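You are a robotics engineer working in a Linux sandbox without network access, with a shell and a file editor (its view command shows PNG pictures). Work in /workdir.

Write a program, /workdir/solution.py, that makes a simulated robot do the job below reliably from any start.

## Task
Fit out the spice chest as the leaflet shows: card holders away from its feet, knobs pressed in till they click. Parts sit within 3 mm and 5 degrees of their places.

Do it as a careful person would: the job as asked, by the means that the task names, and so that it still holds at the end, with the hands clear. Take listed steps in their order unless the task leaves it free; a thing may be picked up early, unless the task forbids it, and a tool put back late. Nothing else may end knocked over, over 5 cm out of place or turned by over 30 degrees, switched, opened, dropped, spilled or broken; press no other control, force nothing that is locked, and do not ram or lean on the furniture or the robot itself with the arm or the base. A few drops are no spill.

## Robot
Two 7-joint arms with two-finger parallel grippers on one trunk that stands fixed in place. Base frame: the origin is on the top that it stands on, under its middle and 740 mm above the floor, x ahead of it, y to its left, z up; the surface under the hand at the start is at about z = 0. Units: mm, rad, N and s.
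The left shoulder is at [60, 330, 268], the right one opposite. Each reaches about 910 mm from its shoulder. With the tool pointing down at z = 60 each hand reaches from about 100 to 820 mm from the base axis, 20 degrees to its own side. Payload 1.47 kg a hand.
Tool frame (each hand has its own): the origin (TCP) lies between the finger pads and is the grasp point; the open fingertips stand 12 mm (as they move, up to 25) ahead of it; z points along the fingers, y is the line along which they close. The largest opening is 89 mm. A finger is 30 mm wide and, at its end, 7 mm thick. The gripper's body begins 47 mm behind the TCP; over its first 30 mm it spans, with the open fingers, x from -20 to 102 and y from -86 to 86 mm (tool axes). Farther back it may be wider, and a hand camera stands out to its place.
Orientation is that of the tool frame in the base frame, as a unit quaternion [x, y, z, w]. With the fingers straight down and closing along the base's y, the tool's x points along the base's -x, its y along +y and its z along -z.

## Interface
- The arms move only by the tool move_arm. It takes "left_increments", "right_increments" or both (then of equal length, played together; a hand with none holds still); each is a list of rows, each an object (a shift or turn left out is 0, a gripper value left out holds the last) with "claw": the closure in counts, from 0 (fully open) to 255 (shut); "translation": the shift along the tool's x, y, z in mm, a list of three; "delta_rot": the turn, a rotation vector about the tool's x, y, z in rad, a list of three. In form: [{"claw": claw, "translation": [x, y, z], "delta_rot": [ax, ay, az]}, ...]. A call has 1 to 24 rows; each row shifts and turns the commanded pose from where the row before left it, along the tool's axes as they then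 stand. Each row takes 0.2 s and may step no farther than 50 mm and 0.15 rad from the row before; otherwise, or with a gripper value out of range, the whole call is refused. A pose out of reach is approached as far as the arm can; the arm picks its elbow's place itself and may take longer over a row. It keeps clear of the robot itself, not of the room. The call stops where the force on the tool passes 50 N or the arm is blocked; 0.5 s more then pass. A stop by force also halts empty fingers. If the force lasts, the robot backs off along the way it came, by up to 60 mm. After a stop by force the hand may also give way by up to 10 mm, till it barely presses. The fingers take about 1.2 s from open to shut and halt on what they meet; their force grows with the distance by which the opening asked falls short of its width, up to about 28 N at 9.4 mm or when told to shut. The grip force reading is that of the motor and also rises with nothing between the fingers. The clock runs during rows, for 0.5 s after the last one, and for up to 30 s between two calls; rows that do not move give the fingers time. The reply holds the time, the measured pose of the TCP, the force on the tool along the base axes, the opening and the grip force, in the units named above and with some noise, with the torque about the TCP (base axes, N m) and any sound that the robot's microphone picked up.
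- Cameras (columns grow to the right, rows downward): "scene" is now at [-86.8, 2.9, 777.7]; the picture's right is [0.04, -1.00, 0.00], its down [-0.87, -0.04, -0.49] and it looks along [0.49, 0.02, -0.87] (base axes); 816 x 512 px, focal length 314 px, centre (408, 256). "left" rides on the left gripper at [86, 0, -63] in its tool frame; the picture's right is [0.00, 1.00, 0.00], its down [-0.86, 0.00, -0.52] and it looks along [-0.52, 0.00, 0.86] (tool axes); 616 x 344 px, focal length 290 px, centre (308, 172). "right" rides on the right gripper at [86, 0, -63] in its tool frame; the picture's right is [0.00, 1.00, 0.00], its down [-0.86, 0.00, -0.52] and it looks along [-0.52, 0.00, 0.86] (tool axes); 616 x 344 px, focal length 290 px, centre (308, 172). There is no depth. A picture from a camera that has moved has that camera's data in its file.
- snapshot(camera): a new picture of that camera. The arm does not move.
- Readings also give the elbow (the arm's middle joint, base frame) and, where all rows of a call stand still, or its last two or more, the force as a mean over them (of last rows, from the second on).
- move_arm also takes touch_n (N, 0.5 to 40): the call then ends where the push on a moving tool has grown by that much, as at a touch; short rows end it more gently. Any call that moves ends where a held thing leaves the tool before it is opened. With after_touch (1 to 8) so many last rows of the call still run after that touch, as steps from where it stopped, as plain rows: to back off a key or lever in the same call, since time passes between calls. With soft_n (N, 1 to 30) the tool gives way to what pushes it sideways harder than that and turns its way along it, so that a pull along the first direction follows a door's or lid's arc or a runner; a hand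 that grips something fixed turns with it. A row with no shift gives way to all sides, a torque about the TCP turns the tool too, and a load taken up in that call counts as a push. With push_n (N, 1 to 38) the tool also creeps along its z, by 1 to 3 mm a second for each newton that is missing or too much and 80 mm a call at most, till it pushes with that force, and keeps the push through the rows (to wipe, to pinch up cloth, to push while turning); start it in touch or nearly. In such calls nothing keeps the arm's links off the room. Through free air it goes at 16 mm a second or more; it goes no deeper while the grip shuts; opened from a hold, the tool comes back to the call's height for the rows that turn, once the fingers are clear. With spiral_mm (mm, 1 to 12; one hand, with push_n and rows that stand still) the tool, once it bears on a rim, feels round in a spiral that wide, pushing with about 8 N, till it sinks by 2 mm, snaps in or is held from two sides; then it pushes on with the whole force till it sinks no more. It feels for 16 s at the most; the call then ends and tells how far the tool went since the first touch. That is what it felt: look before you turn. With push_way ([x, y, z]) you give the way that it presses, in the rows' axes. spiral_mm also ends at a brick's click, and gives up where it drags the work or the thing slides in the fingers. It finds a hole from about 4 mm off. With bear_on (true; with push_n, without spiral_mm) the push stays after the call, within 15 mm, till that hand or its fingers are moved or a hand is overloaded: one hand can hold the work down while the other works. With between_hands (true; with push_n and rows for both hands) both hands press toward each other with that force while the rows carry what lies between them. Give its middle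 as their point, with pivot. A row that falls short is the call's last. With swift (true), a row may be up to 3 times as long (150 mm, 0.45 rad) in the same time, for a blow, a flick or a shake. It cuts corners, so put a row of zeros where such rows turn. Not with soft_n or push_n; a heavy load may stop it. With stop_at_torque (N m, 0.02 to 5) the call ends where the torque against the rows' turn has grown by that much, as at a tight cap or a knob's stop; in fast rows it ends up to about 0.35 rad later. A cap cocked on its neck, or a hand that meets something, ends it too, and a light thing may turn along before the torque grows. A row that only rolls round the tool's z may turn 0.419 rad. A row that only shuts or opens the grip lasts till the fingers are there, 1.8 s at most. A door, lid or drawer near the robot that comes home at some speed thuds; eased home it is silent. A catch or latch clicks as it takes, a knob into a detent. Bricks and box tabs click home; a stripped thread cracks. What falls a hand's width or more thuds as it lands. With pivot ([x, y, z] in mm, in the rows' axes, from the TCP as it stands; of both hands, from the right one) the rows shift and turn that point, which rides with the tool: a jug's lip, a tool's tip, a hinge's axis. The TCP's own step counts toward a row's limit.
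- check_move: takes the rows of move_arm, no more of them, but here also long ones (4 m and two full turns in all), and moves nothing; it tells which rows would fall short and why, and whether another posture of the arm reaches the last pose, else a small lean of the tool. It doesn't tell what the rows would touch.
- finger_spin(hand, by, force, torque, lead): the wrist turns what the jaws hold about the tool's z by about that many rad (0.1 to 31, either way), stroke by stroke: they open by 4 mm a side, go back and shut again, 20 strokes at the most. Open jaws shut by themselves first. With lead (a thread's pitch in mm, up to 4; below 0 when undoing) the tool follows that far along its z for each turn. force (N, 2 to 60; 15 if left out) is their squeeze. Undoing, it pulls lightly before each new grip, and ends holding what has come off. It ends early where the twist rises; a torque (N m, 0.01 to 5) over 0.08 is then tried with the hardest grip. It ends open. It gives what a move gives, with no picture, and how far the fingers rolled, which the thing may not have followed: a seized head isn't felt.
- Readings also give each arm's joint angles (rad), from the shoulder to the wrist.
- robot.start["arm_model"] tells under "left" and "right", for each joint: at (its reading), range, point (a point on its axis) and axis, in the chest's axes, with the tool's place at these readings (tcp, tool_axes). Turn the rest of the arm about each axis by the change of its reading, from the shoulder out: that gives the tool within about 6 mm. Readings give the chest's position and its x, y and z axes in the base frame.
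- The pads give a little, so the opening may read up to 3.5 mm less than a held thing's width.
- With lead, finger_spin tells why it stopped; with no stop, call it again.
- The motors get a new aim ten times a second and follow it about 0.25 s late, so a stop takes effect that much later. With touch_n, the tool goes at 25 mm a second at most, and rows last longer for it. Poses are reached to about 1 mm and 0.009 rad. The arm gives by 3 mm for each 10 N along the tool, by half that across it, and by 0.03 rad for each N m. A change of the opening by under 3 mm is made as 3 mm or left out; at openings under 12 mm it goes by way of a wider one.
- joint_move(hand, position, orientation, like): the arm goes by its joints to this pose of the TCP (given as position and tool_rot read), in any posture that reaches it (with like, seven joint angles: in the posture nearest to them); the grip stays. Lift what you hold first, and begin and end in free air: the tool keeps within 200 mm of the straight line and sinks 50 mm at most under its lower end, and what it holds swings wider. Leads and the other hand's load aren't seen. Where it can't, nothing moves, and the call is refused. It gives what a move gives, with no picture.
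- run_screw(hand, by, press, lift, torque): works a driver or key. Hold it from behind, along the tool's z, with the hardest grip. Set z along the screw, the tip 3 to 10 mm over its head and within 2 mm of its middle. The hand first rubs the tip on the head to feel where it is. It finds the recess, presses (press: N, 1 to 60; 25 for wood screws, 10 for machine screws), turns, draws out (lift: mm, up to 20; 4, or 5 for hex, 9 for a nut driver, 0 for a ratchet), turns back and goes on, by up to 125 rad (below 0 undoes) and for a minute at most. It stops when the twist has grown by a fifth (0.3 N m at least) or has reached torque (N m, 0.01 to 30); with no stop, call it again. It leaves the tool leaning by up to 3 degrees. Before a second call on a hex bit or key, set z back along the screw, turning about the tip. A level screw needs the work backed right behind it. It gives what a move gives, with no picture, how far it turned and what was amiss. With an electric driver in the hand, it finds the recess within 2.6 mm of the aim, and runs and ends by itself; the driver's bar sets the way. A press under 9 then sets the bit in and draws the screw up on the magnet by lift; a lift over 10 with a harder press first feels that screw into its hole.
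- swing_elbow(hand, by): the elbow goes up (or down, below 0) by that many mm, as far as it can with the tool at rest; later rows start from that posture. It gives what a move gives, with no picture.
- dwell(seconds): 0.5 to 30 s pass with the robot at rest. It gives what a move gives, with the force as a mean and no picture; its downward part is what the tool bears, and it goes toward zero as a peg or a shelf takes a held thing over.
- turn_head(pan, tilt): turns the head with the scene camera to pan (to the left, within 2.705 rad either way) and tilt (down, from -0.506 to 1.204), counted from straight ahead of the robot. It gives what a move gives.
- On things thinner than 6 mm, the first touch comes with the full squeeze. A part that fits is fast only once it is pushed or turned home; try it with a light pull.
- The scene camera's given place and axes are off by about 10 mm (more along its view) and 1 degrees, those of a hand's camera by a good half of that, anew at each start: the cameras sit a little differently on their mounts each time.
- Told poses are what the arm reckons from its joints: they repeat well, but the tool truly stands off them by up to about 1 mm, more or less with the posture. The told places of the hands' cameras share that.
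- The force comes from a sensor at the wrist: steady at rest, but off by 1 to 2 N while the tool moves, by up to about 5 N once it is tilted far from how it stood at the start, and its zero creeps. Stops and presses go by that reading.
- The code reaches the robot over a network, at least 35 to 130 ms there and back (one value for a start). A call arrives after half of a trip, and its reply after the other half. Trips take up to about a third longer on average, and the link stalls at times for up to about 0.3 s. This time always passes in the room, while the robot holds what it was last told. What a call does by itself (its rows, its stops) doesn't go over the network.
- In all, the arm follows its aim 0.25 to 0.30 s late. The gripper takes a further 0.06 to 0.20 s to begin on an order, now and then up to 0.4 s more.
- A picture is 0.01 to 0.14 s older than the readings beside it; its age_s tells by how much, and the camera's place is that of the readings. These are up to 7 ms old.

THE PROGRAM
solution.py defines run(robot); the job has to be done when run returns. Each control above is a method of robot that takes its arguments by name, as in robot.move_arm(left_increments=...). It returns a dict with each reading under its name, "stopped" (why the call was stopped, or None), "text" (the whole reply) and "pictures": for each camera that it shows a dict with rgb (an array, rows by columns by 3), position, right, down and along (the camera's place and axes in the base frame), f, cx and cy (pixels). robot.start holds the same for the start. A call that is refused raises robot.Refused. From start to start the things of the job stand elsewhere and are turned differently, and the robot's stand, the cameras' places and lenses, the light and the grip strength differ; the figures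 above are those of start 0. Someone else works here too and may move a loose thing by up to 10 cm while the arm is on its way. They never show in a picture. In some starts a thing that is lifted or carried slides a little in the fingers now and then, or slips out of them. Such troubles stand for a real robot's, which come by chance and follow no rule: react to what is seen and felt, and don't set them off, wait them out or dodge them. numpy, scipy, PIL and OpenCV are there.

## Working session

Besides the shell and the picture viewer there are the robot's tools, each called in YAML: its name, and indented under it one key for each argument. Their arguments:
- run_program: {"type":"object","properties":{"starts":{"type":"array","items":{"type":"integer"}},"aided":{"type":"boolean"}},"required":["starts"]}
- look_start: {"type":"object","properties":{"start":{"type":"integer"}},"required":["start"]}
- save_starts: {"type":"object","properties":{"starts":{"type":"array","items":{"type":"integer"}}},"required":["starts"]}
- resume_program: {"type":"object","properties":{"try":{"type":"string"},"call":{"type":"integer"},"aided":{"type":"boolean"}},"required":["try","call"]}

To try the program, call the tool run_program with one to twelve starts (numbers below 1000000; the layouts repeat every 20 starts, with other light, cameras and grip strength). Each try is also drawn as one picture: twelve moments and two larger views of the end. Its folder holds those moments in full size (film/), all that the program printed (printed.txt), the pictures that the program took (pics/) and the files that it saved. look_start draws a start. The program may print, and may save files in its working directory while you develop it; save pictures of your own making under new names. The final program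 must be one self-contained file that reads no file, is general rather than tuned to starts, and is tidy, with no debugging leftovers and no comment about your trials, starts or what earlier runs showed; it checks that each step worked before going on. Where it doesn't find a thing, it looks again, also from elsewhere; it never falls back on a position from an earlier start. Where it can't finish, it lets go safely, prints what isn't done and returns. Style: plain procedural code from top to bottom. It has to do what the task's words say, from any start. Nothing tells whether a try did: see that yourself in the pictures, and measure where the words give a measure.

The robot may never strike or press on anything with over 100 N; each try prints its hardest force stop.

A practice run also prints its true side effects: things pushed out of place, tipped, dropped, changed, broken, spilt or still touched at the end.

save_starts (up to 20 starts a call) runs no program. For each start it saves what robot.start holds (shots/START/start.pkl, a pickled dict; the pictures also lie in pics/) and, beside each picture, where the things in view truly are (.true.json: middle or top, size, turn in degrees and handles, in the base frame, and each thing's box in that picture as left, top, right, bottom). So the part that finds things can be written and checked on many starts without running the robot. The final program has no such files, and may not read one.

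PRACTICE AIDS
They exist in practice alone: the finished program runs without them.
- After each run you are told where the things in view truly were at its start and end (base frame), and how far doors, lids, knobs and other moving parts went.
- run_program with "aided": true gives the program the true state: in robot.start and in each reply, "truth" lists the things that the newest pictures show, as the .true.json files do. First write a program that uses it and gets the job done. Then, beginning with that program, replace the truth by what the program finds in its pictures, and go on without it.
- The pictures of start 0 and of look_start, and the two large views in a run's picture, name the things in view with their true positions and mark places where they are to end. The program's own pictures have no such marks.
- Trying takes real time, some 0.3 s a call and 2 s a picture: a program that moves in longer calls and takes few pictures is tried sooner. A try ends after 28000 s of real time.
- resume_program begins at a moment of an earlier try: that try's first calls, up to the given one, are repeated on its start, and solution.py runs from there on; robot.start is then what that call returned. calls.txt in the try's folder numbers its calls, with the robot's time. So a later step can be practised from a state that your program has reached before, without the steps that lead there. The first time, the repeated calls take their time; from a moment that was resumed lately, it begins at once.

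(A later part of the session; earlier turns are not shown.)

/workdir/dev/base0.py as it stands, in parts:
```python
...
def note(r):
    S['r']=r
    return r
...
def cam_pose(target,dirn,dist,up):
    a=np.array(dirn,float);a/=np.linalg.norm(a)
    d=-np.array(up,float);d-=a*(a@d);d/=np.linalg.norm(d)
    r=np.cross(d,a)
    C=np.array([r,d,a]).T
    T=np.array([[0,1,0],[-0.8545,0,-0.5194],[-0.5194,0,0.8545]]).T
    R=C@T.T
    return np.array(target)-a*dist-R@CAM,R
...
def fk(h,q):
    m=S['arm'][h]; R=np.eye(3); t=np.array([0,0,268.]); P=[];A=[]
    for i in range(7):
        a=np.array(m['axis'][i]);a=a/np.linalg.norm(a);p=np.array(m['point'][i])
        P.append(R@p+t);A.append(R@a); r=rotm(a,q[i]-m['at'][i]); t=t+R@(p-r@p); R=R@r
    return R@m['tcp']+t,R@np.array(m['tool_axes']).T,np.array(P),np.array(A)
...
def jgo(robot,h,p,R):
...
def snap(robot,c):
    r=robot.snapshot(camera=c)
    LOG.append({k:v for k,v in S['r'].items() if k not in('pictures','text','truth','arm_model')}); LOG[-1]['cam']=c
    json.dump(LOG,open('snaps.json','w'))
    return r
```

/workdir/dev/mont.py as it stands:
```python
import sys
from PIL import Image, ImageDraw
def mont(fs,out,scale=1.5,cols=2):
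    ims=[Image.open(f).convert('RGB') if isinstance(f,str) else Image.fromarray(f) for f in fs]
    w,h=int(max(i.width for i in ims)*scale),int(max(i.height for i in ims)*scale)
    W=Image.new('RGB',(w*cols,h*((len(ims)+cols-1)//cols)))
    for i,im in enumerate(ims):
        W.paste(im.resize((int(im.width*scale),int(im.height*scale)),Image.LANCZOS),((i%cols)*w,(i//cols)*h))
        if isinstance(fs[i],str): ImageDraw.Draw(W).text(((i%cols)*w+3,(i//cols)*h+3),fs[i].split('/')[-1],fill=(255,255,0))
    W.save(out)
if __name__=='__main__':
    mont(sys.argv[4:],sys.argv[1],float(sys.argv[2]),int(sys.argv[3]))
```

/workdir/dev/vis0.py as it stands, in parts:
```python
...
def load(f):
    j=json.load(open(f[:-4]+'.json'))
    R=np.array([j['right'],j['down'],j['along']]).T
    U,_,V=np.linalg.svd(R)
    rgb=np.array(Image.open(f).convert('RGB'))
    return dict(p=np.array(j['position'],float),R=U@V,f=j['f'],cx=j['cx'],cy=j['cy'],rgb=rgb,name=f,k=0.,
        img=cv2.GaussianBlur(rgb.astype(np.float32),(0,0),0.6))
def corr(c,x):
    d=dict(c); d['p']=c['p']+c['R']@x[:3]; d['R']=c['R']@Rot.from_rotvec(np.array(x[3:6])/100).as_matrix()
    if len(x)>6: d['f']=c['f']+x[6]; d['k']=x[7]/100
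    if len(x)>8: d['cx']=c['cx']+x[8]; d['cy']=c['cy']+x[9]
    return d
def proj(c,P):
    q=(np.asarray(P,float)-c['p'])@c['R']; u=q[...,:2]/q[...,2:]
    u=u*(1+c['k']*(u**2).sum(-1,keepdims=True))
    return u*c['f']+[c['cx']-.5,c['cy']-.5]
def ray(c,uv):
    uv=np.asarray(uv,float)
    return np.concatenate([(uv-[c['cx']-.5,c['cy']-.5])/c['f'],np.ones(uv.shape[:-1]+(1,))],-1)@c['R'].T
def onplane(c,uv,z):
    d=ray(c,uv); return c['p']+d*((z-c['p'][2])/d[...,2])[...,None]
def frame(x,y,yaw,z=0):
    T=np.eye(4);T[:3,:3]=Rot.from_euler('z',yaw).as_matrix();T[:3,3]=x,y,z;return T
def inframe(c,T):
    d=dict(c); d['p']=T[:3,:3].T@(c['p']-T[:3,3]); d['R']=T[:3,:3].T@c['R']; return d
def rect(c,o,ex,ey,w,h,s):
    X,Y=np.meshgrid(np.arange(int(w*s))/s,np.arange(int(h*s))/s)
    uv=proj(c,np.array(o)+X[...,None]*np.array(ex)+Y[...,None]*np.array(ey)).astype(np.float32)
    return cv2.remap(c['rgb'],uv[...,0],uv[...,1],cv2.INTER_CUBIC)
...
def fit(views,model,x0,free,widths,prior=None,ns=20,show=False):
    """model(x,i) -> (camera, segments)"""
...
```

View /workdir/pics/a.png

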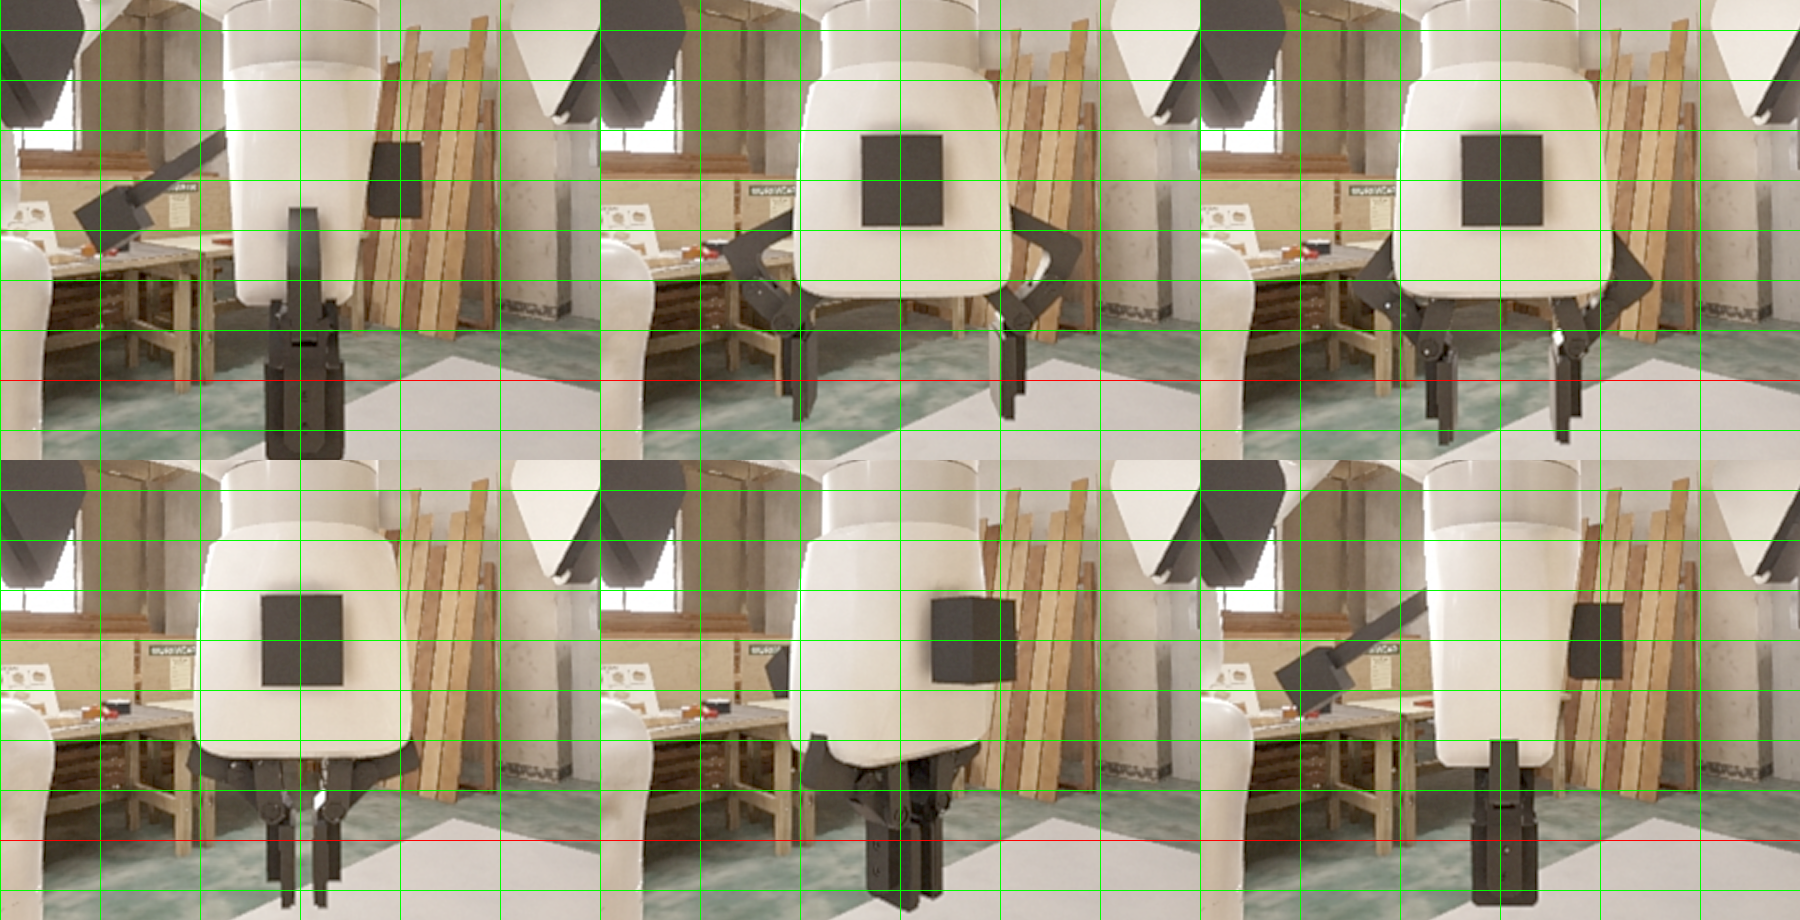

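```bash
cd /workdir; cat > dev/m2.py <<'EOF'
import sys; sys.path.insert(0,'/workdir/dev')
from vis0 import *
from mont import mont
import pickle
np.set_printoptions(precision=2,suppress=True,linewidth=200)
T=frame(451,185,np.radians(-135))
D='/workdir/runs/007_start0/pics/'
Ls=['007','012','017','022','027','032','037','042']; Rs=['068','073','078','083','088']
V=[inframe(load(D+n+'_left.png'),T) for n in Ls]+[inframe(load(D+n+'_right.png'),T) for n in Rs]
for c in V:
    m=np.zeros((344,616),np.uint8)
    cv2.fillPoly(m,[np.array([[140,225],[180,225],[215,300],[205,344],[55,344]]),np.array([[476,225],[436,225],[410,300],[420,344],[560,344]])],1); c['mask']=m>0
def segs(g):
    x0,y0,z,xo,xi,ybo,ybi,yti,th=g
    S=[[(-xo,ybo),(xo,ybo)],[(-xo,ybo),(-xo,55)],[(xo,ybo),(xo,55)]]
    for a,b in((-85,-35),(-24,24),(35,85)): S+=[[(a,ybi),(b,ybi)],[(a,yti),(b,yti)]]
    for s in(-1,1): S+=[[(s*xi,ybi+2),(s*xi,5)],[(s*xi,18),(s*xi,yti-2)]]
    S=np.array(S,float); S=np.concatenate([S,np.zeros(S.shape[:2]+(1,))],2)
    return S@Rot.from_euler('z',th/100).as_matrix().T+[x0,y0,z]
n=len(V)
def model(x,i):
    k=0 if i<len(Ls) else 8
    c=corr(V[i],x[k:k+8]); e=x[25+6*i:31+6*i]
    S=segs(x[16:25]); S=(S-[0,0,80])@Rot.from_rotvec(e[3:]/100).as_matrix().T+[0,0,80]+e[:3]
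    return c,S
x=np.zeros(25+6*n); x[:6]=[-1.59,-4.75,1.61,1.01,-.62,.66]; x[8:14]=[0,3,0,0,0,0]; x[16:25]=[1,0,80,98,87,-64,-53,60.5,0]
fr=[0,1,2,3,4,5,8,9,10,11,12,13,16,18,19,20,21,22,23,24]
x,r,_=fit(V,model,x,[8,9,10,11,12,13],[14,10,6])
x,r,_=fit(V,model,x,fr,[5,3,2]); print(x[:8],x[8:16],x[16:25],[round(np.median(abs(a)),2) for a in r])
x1,r,_=fit(V,model,x,fr+[6,7,14,15],[2,2]); print(x1[:8],x1[8:16],x1[16:25],[round(np.median(abs(a)),2) for a in r])
x,r,_=fit(V,model,x1,fr+[6,7,14,15]+list(range(25,25+6*n)),[2,2],prior=lambda y:y[25:]*np.tile([.5,.5,.5,2,2,2],n),ns=10); print(x[:8],x[8:16],x[16:25],[round(np.median(abs(a)),2) for a in r]); print(x[25:].reshape(-1,6))
pickle.dump(x,open('dev/m2.pkl','wb'))
out=[]
for i in (0,6,2,7):
    c,S=model(x,i); e=x[25+6*i:31+6*i]
    im=rect(c,np.array([-115,85,x[18]])+e[:3]+[x[16],0,0],[1,0,0],[0,-1,0],230,170,4).copy()
    im=(255*(im/255.)**0.7).astype(np.uint8)
    for a in range(-110,111,10): cv2.line(im,((a+115)*4,340),((a+115)*4,346 if a%50 else 360),(0,255,0),1)
    for a in range(-80,81,10): cv2.line(im,(460,(85-a)*4),(466 if a%50 else 480,(85-a)*4),(0,255,0),1)
    out.append(im)
mont(out,'pics/a.png',1,2)
EOF
time python3 dev/m2.py
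```

```text
[-1.86 -6.46  0.63  0.51  0.02  1.27  0.    0.  ] [-3.25  5.18  4.8   2.2   1.65  1.24  0.    0.  ] [  0.72   0.    79.29  98.29  87.4  -65.08 -54.38  60.89  -0.33] [np.float64(0.16), np.float64(0.12), np.float64(0.18), np.float64(0.21), np.float64(0.18), np.float64(0.56), np.float64(0.19), np.float64(0.23), np.float64(0.18), np.float64(0.25), np.float64(0.25), np.float64(0.45), np.float64(0.69)]
[-1.53 -6.2   1.86  0.65 -0.14  1.46 -2.66 -0.19] [-2.02  4.57  9.23  2.02  1.11  1.46 -6.9  -0.09] [  0.74   0.    79.49  98.53  87.53 -65.09 -54.44  61.01  -0.56] [np.float64(0.16), np.float64(0.14), np.float64(0.16), np.float64(0.26), np.float64(0.15), np.float64(0.53), np.float64(0.18), np.float64(0.24), np.float64(0.14), np.float64(0.35), np.float64(0.26), np.float64(0.53), np.float64(0.18)]
[-1.81 -5.89  1.13  0.63  0.02  0.92 -0.8   0.37] [-1.89  2.04  4.43  0.71  1.01  0.73  2.07  0.42] [  0.6    0.    80.01  97.86  86.93 -64.79 -54.17  60.55   0.01] [np.float64(0.12), np.float64(0.09), np.float64(0.11), np.float64(0.07), np.float64(0.1), np.float64(0.11), np.float64(0.11), np.float64(0.12), np.float64(0.09), np.float64(0.11), np.float64(0.11), np.float64(0.08), np.float64(0.07)]
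[[ 0.24  0.01  0.17  0.2   0.02  0.06]
 [ 0.05  0.16 -0.18 -0.02 -0.03 -0.03]
 [ 0.25 -0.32  0.07  0.38 -0.02 -0.02]
 [ 0.1   0.12 -0.11  0.05  0.01  0.03]
 [ 0.04 -0.06  0.04  0.33  0.19  0.07]
 [-0.01  0.69 -0.07  0.06  0.03 -0.14]
 [ 0.37 -0.01 -0.1   0.07  0.03 -0.02]
 [ 0.38 -0.28  0.03  0.16 -0.08  0.06]
 [-0.34  0.14 -0.28  0.09 -0.05  0.04]
 [-0.94 -1.06  0.24  0.13  0.15  0.01]
 [-0.21 -0.35  0.01  0.04 -0.   -0.13]
 [-1.19  0.61  0.08  0.03 -0.08 -0.04]
 [-0.12  0.07  0.07  0.03  0.02  0.04]]
real	0m6.114s
user	0m9.966s
sys	0m0.184s
```

View /workdir/pics/a.png

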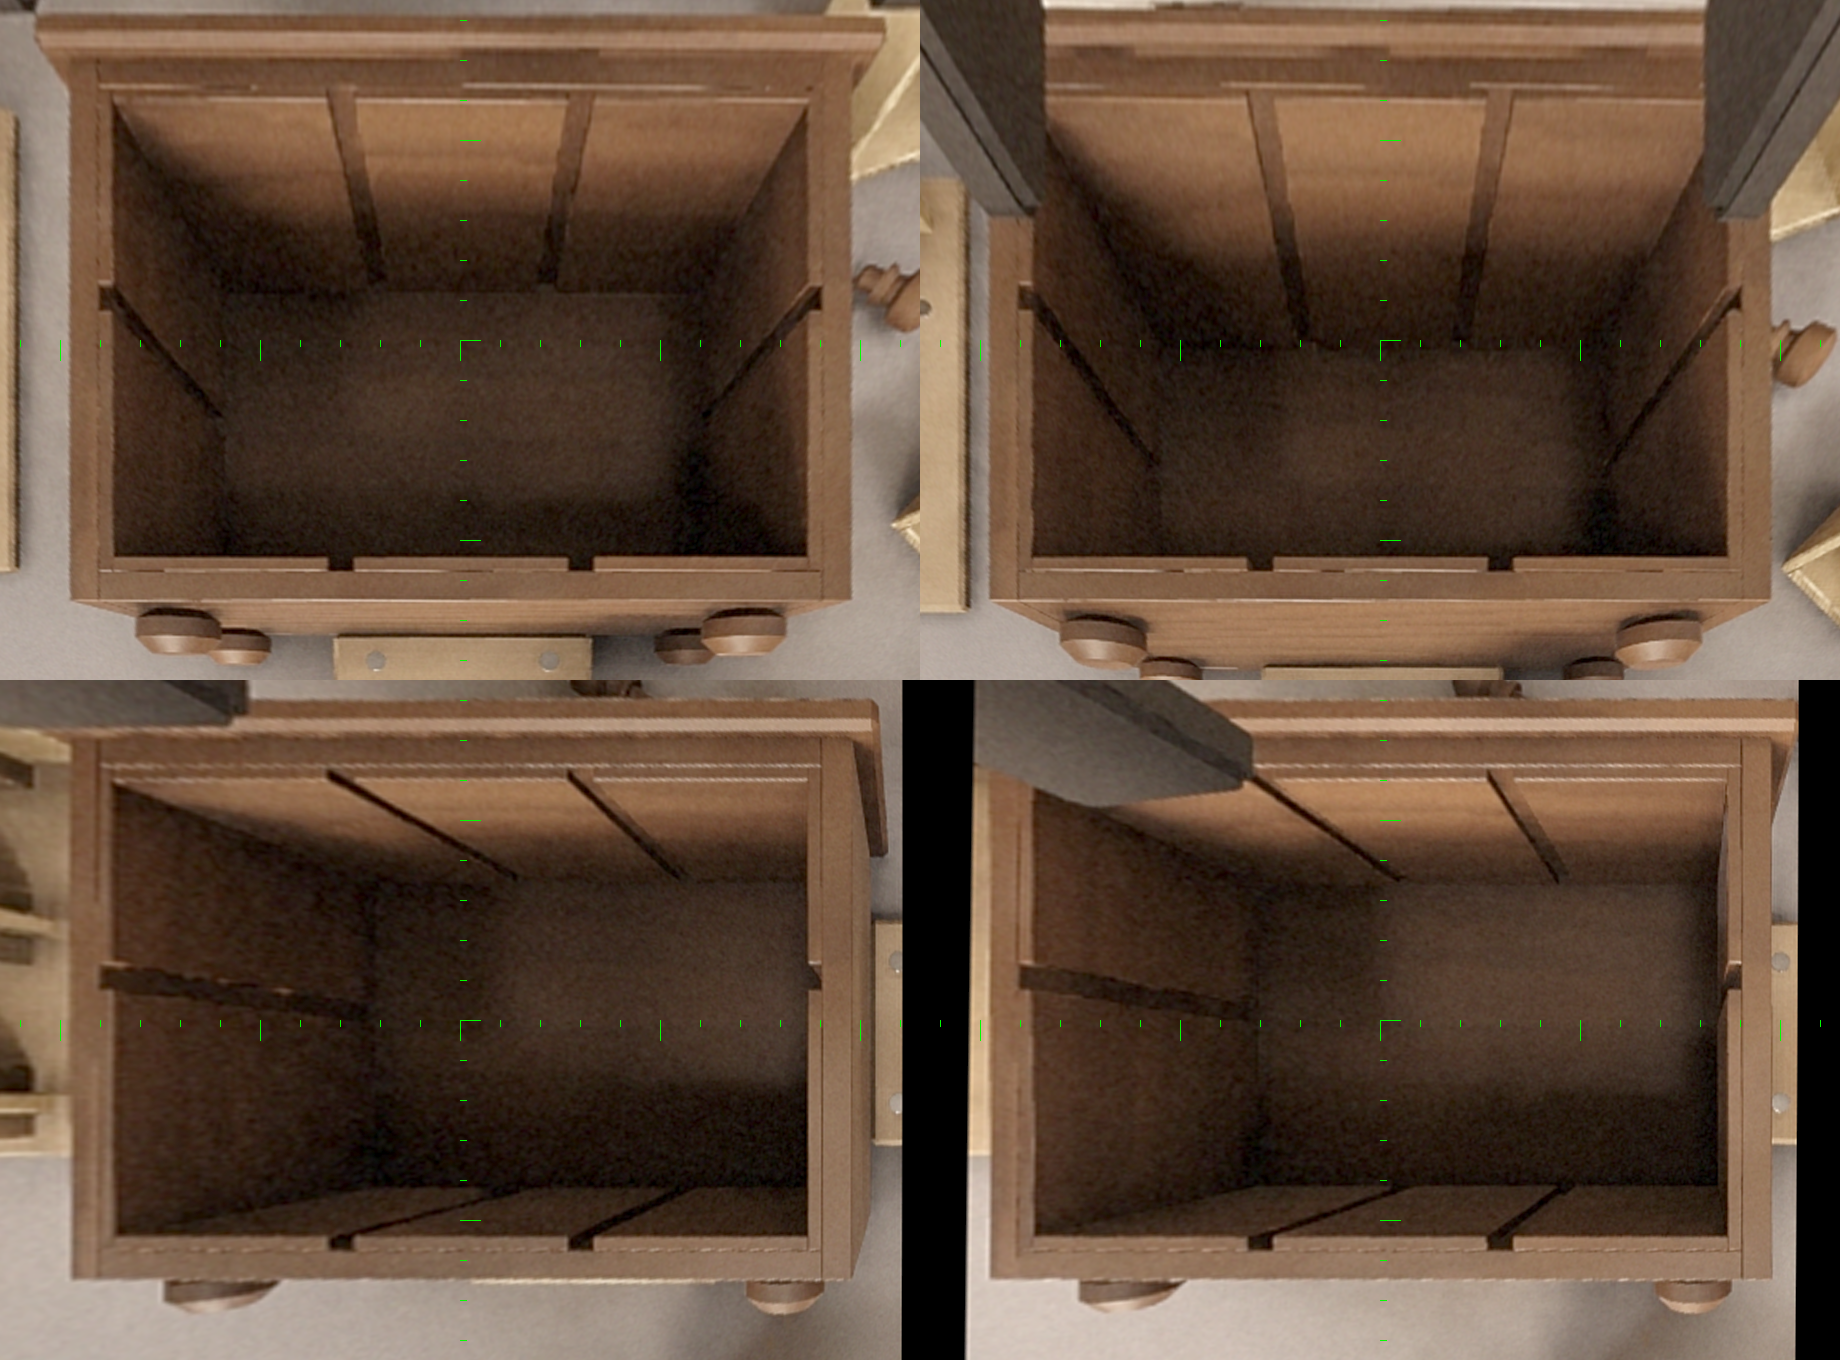

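```bash
cd /workdir
cat dev/base0.py > solution.py; cat >> solution.py <<'EOF'
def run(robot):
    note(robot.start); S['arm']=robot.start['arm_model']
    for h,s in (('left',-1),('right',1)):
        p,R,_,_=fk(h,[0,-0.8,0,1.9,0,2.0,s*1.57*0])
        q=[0,-0.9,0,2.1,0,1.94,0]
        p,R,_,_=fk(h,q); print(p,R[:,2])
        note(robot.joint_move(hand=h,position=p.tolist(),orientation=Rot.from_matrix(R).as_quat().tolist(),like=q))
    for pan,tilt in ((0,1.0),(0.8,0.5),(-0.8,0.5),(0,0.4),(1.6,0.6),(-1.6,0.6)):
        note(robot.turn_head(pan=pan,tilt=tilt)); snap(robot,'scene')
    snap(robot,'left');snap(robot,'right')
    p,R=cam_pose([0,0,400],[-0.6,0.8,-0.3],450,[0,0,-1]); jgo(robot,'right',p,R); snap(robot,'right')
EOF
```

```text
(no output)
```

run_program:
  starts: [10,0,6]

```text
start 10: the program ran to its end; ended at 23 s after 18 calls; force stops 0; side effects: none; picture: runs/008_start10/film.png
truly, at the start (base frame, mm): long divider middle [135.0, 145.0, 43.0], turned 0.0 degrees; short divider middle [135.0, 15.0, 43.0], turned 0.0 degrees; short divider middle [135.0, 80.0, 43.0], turned 0.0 degrees; deep drawer middle [497.0, -134.0, 37.0], turned 77.0 degrees; deep drawer middle [689.0, -83.0, 37.0], turned -22.0 degrees; deep drawer middle [791.0, -50.0, 37.0], turned -18.0 degrees; shallow drawer middle [765.0, 320.0, 37.0], turned 17.0 degrees; shallow drawer middle [725.0, 102.0, 37.0], turned -107.0 degrees; shallow drawer middle [815.0, 96.0, 37.0], turned -87.0 degrees; turned knob middle [668.0, 113.0, 8.0], turned 142.0 degrees; turned knob middle [672.0, 256.0, 8.0], turned 57.0 degrees; turned knob middle [356.0, 153.0, 8.0], turned 175.0 degrees; turned knob middle [614.0, 5.0, 8.0], turned 18.0 degrees; turned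 knob middle [589.0, 155.0, 8.0], turned 104.0 degrees; leaflet middle [361.0, 318.0, 133.0], turned 0.0 degrees; spice chest middle [400.0, 38.0, 42.0], turned 0.0 degrees
truly, at the end (base frame, mm): long divider middle [135.0, 145.0, 43.0], turned 0.0 degrees; short divider middle [135.0, 15.0, 43.0], turned 0.0 degrees; short divider middle [135.0, 80.0, 43.0], turned 0.0 degrees; leaflet middle [361.0, 318.0, 133.0], turned 0.0 degrees
[230.66263466 330.01859565 440.96426971] [ 1.54628368e-03  1.11454467e-04 -9.99998943e-01]
[ 230.57322022 -330.12951692  440.8971008 ] [ 1.38556985e-03 -1.97417594e-04 -9.99999646e-01]
right jgo [ 195. -260.  540.] err [ 0.2 -0.   0.3] [-0.003 -0.002  0.002] None [ 0.11 -0.58 -0.26  1.74  0.58  2.4   1.2 ] [-0.02  0.    0.01 -0.01 -0.    0.01 -0.01] 2.4

start 0: the program ran to its end; ended at 23 s after 18 calls; force stops 0; side effects: none; picture: runs/008_start0/film.png
truly, at the start (base frame, mm): long divider middle [714.0, 297.0, 43.0], turned -135.0 degrees; short divider middle [622.0, 389.0, 43.0], turned -135.0 degrees; short divider middle [668.0, 343.0, 43.0], turned -135.0 degrees; deep drawer middle [295.0, 290.0, 37.0], turned -136.0 degrees; deep drawer middle [195.0, 184.0, 37.0], turned -120.0 degrees; deep drawer middle [129.0, 52.0, 37.0], turned -106.0 degrees; shallow drawer middle [310.0, -199.0, 37.0], turned -149.0 degrees; shallow drawer middle [294.0, 68.0, 37.0], turned 0.0 degrees; shallow drawer middle [433.0, -13.0, 37.0], turned 65.0 degrees; turned knob middle [541.0, 90.0, 8.0], turned 148.0 degrees; turned knob middle [356.0, -253.0, 8.0], turned -22.0 degrees; turned knob middle [180.0, -125.0, 8.0], turned 42.0 degrees; turned knob middle [465.0, 59.0, 8.0], turned 165.0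 degrees; turned knob middle [423.0, -172.0, 8.0], turned -123.0 degrees; turned knob middle [380.0, 33.0, 8.0], turned 55.0 degrees; spice chest middle [451.0, 185.0, 42.0], turned -135.0 degrees
truly, at the end (base frame, mm): deep drawer middle [295.0, 290.0, 37.0], turned -136.0 degrees; deep drawer middle [195.0, 184.0, 37.0], turned -120.0 degrees; deep drawer middle [129.0, 52.0, 37.0], turned -106.0 degrees; shallow drawer middle [294.0, 68.0, 37.0], turned 0.0 degrees; turned knob middle [180.0, -125.0, 8.0], turned 42.0 degrees
[230.63383911 330.12230218 440.95553313] [ 1.47073688e-03 -1.34260755e-04 -9.99999439e-01]
[ 230.68505529 -330.02694483  440.94394814] [ 1.66129674e-03  1.59201934e-05 -1.00000031e+00]
right jgo [ 195. -260.  540.] err [ 0.4 -0.2  0.2] [ 0.001 -0.004 -0.002] None [ 0.11 -0.58 -0.26  1.74  0.58  2.4   1.2 ] [-0.02  0.    0.01 -0.    0.    0.   -0.01] 2.5

start 6: the program ran to its end; ended at 22 s after 18 calls; force stops 0; side effects: none; picture: runs/008_start6/film.png
truly, at the start (base frame, mm): long divider middle [345.0, 565.0, 43.0], turned -90.0 degrees; short divider middle [280.0, 565.0, 43.0], turned -90.0 degrees; deep drawer middle [289.0, 107.0, 37.0], turned -88.0 degrees; deep drawer middle [92.0, 107.0, 37.0], turned -68.0 degrees; deep drawer middle [144.0, -179.0, 37.0], turned -131.0 degrees; shallow drawer middle [388.0, 357.0, 37.0], turned 94.0 degrees; shallow drawer middle [218.0, 25.0, 37.0], turned -73.0 degrees; shallow drawer middle [420.0, -162.0, 37.0], turned -132.0 degrees; turned knob middle [416.0, -17.0, 25.0], turned -74.0 degrees; turned knob middle [113.0, 200.0, 8.0], turned 115.0 degrees; turned knob middle [386.0, 106.0, 8.0], turned 148.0 degrees; turned knob middle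 [436.0, -81.0, 8.0], turned -67.0 degrees; turned knob middle [505.0, 52.0, 8.0], turned -22.0 degrees; turned knob middle [355.0, 168.0, 8.0], turned 64.0 degrees; leaflet middle [537.0, 357.0, 133.0], turned -91.0 degrees; spice chest middle [238.0, 300.0, 42.0], turned -90.0 degrees
truly, at the end (base frame, mm): long divider middle [345.0, 565.0, 43.0], turned -90.0 degrees; short divider middle [215.0, 565.0, 43.0], turned -90.0 degrees; short divider middle [280.0, 565.0, 43.0], turned -90.0 degrees; deep drawer middle [289.0, 107.0, 37.0], turned -88.0 degrees; deep drawer middle [92.0, 107.0, 37.0], turned -68.0 degrees; deep drawer middle [144.0, -179.0, 37.0], turned -131.0 degrees; shallow drawer middle [388.0, 357.0, 37.0], turned 94.0 degrees; shallow drawer middle [218.0, 25.0, 37.0], turned -73.0 degrees; turned knob middle [113.0, 200.0, 8.0], turned 115.0 degrees; spice chest middle [238.0, 300.0, 42.0], turned -90.0 degrees
[230.63975478 330.08162322 440.97404524] [ 1.37908343e-03 -1.04677440e-04 -1.00000165e+00]
[ 230.63493658 -329.95722808  440.90254007] [ 1.44027993e-03 -1.73228679e-04 -9.99999078e-01]
right jgo [ 195. -260.  540.] err [ 0.  -0.   0.4] [ 0.002 -0.001  0.003] None [ 0.11 -0.58 -0.26  1.74  0.58  2.4   1.2 ] [-0.02  0.    0.01 -0.    0.    0.01 -0.01] 2.5
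```

```bash
cd /workdir; ls runs; F=($(ls runs/008_start10/pics/*.png | tail -n +4)); python3 dev/mont.py pics/a.png 0.8 3 ${F[@]}
```

```text
002_start1
003_start0
004_start0
005_start0
006_start0
007_start0
008_start0
008_start10
008_start6
```

View /workdir/pics/a.png

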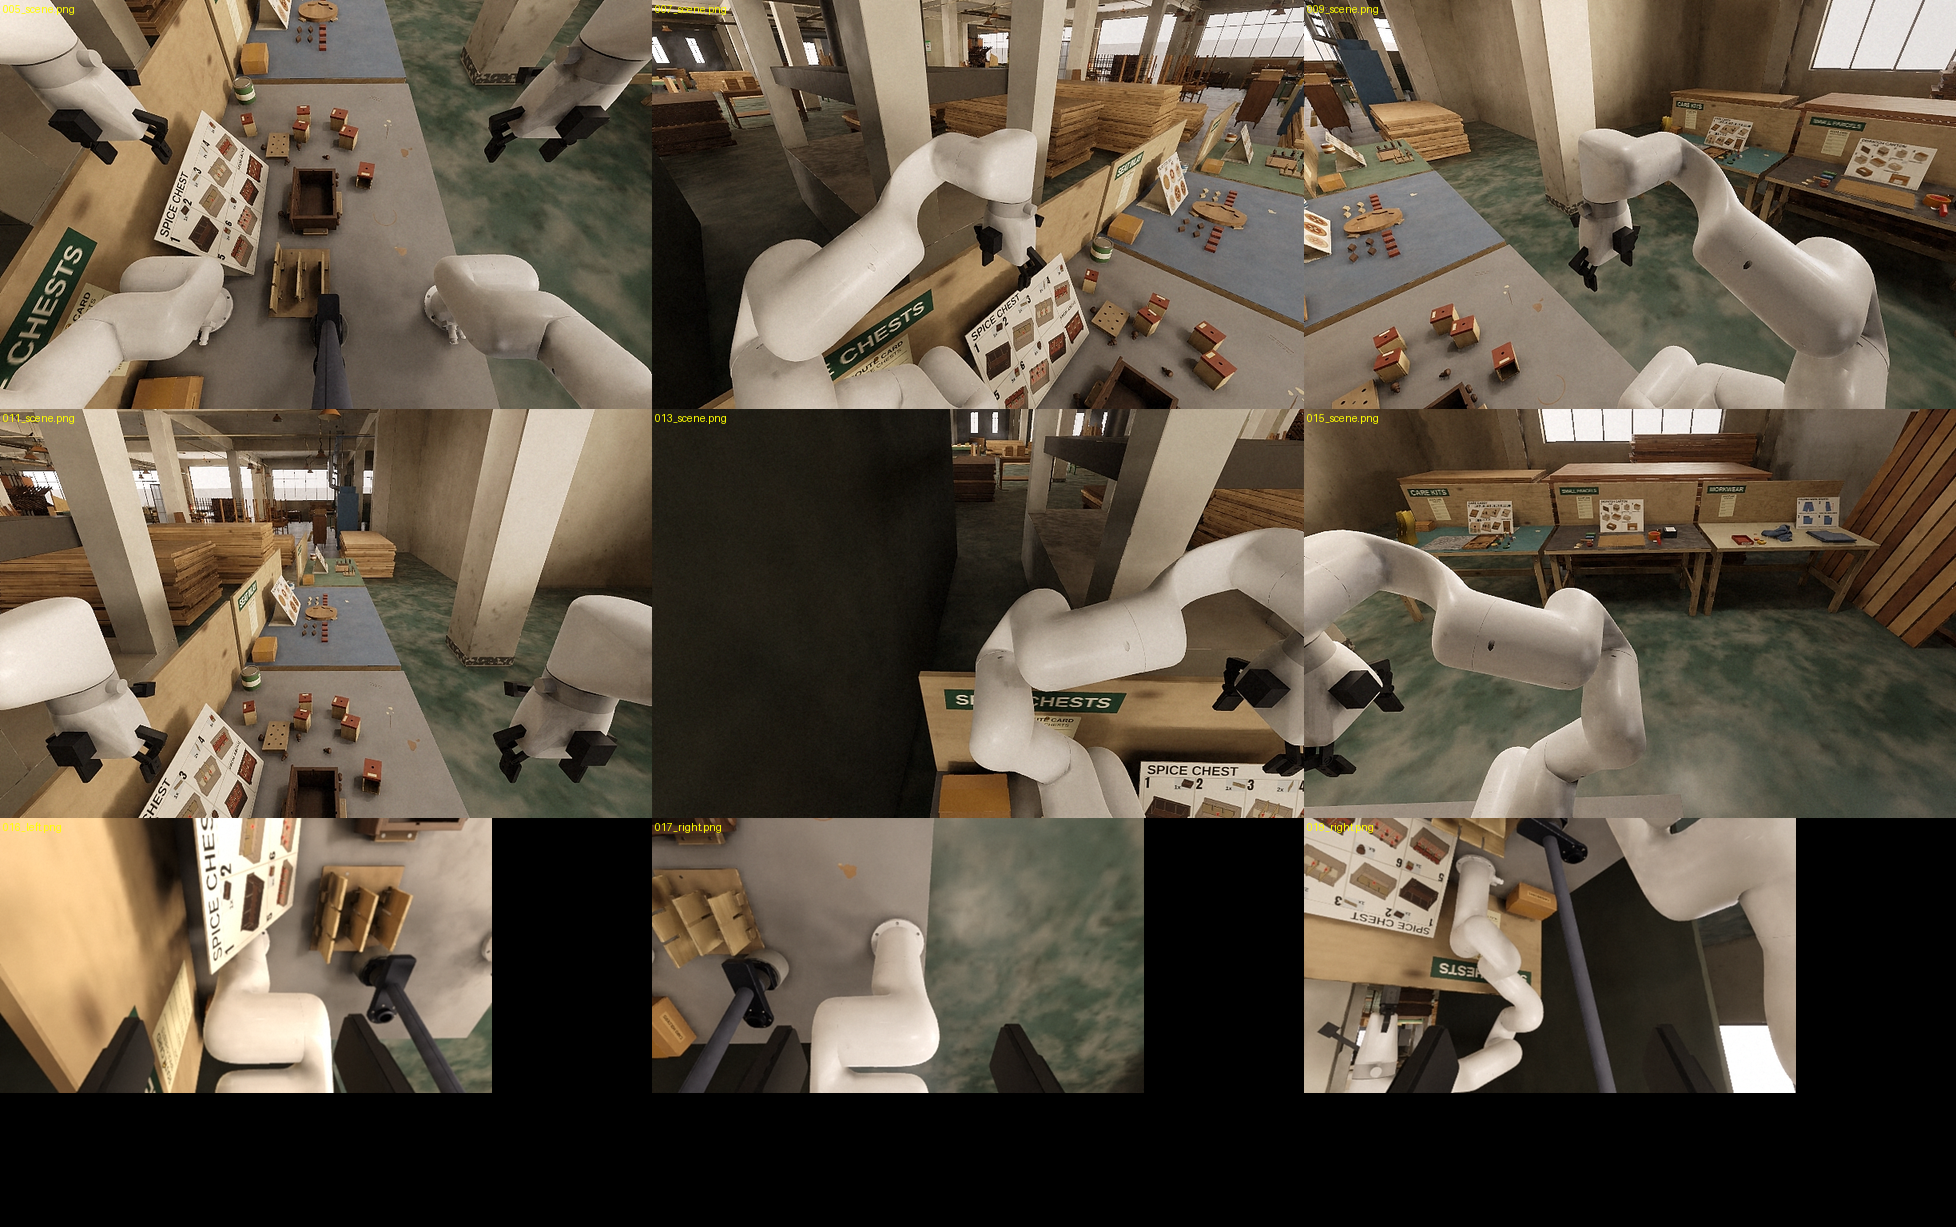

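```bash
cd /workdir; cat > dev/m3.py <<'EOF'
import sys; sys.path.insert(0,'/workdir/dev')
from vis0 import *
from mont import mont
np.set_printoptions(precision=1,suppress=True,linewidth=200)
def tri(obs):
    A=np.zeros((3,3));b=np.zeros(3)
    for c,uv in obs:
        d=ray(c,uv);d/=np.linalg.norm(d);M=np.eye(3)-np.outer(d,d);A+=M;b+=M@c['p']
    P=np.linalg.solve(A,b); return P,[round(float(np.linalg.norm(proj(c,P)-uv)),1) for c,uv in obs]
T=frame(451,185,np.radians(-135)); T[:3,3]+=T[:3,0]*0.6
xl=[-1.81,-5.89,1.13,0.63,0.02,0.92]; xr=[-1.89,2.04,3.4,0.71,1.01,0.73]
def L(run,n): return inframe(corr(load(f'/workdir/runs/{run}_start0/pics/{n}_left.png'),xl),T)
def Rr(run,n): return inframe(corr(load(f'/workdir/runs/{run}_start0/pics/{n}_right.png'),xr),T)
def grid(c,o,ex,ey,w,h,s,step=10):
    im=rect(c,o,ex,ey,w,h,s).copy(); im=(255*(im/255.)**0.8).astype(np.uint8)
    a0=np.dot(o,ex);b0=np.dot(o,ey)
    for a in range(int(np.ceil(a0/step)*step),int(a0+w),step):
        for b in range(int(np.ceil(b0/step)*step),int(b0+h),step):
            q=(int(round((a-a0)*s)),int(round((b-b0)*s))); cv2.circle(im,q,1,(0,255,0),-1)
            if a%(5*step)==0 and b%(5*step)==0: cv2.putText(im,f'{a*int(sum(ex))},{b*int(sum(ey))}',q,0,.4,(0,0,255),1)
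    return im
if __name__=='__main__':
    out=[grid(L('005','014'),[-380,140,6],[1,0,0],[0,-1,0],290,200,3),
     grid(L('005','018'),[-340,-26,90],[1,0,0],[0,0,-1],145,100,6),
     grid(L('005','016'),[-370,104,90],[1,0,0],[0,0,-1],215,100,4),
     grid(Rr('007','063'),[130,220,17],[1,0,0],[0,-1,0],290,200,3)]
    mont(out,'pics/a.png',1,2)
    print('block holes')
    a,b=Rr('005','029'),Rr('005','036')
    for p,q in [((328,267),(1408-924,545-516)),((467,266),(1599-924,546-516)),((398,336),(1504-924,640-516)),((537,335),(1694-924,641-516)),((468,405),(1600-924,736-516)),((608,338),(1792-924,647-516)),((472,478),(1606-924,836-516)),((256,264),(1308-924,540-516))]:
        print(tri([(a,np.array(p)/1.5-.5),(b,np.array(q)/1.5-.5)]))
    T=frame(400,38,0)
    D='/workdir/runs/008_start10/pics/'
    s=inframe(load(D+'005_scene.png'),T); l=inframe(load(D+'016_left.png'),T); r=inframe(load(D+'019_right.png'),T); s2=inframe(load(D+'013_scene.png'),T)
    f=lambda p,i:(np.array(p)-[(i%3)*652,(i//3)*409])/.8
    print('leaflet top-left',tri([(s,f((154,241),0)),(l,f((212,973),6)),(r,f((1433,937),8))]))
    print('leaflet bottom right',onplane(s,f((269,163),0),0),'bottom left',onplane(s,f((252,276),0),0))
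    print('wall corner',tri([(s2,f((919,672),4)),(r,f((1541,989),8))]))
    print('wall foot',onplane(s,f((225,95),0),0),onplane(s2,f((1120,757),4),0))
    print('table',onplane(s,f((407,84),0),0),onplane(s,f((500,400),0),0),onplane(s,f((280,84),0),0))
EOF
python3 dev/m3.py
```

```text
block holes
(array([317.4, 178.7,  20.9]), [0.4, 0.5])
(array([275.4, 136.7,  20.9]), [0.4, 0.6])
(array([275.5, 178.6,  21.1]), [0.2, 0.3])
(array([233.4, 136.7,  20.7]), [0.1, 0.2])
(array([233.6, 178.6,  20.9]), [0.2, 0.3])
(array([210.5, 116.2,  20.5]), [0.4, 0.6])
(array([210.8, 199.4,  21.2]), [0.2, 0.2])
(array([340.3, 199.4,  20.5]), [0.2, 0.2])
leaflet top-left (array([-247.9,  329.8,  274.9]), [3.9, 4.1, 1.6])
leaflet bottom right [210.8 183.9   0. ] bottom left [-237.7  183.8    0. ]
wall corner (array([-716.3,  463.2,  373.7]), [6.9, 3.4])
wall foot [643.4 445.    0. ] [-140.3  491.1    0. ]
table [ 730.  -445.9    0. ] [-539.3 -454.5    0. ] [731.6 188.5   0. ]
```

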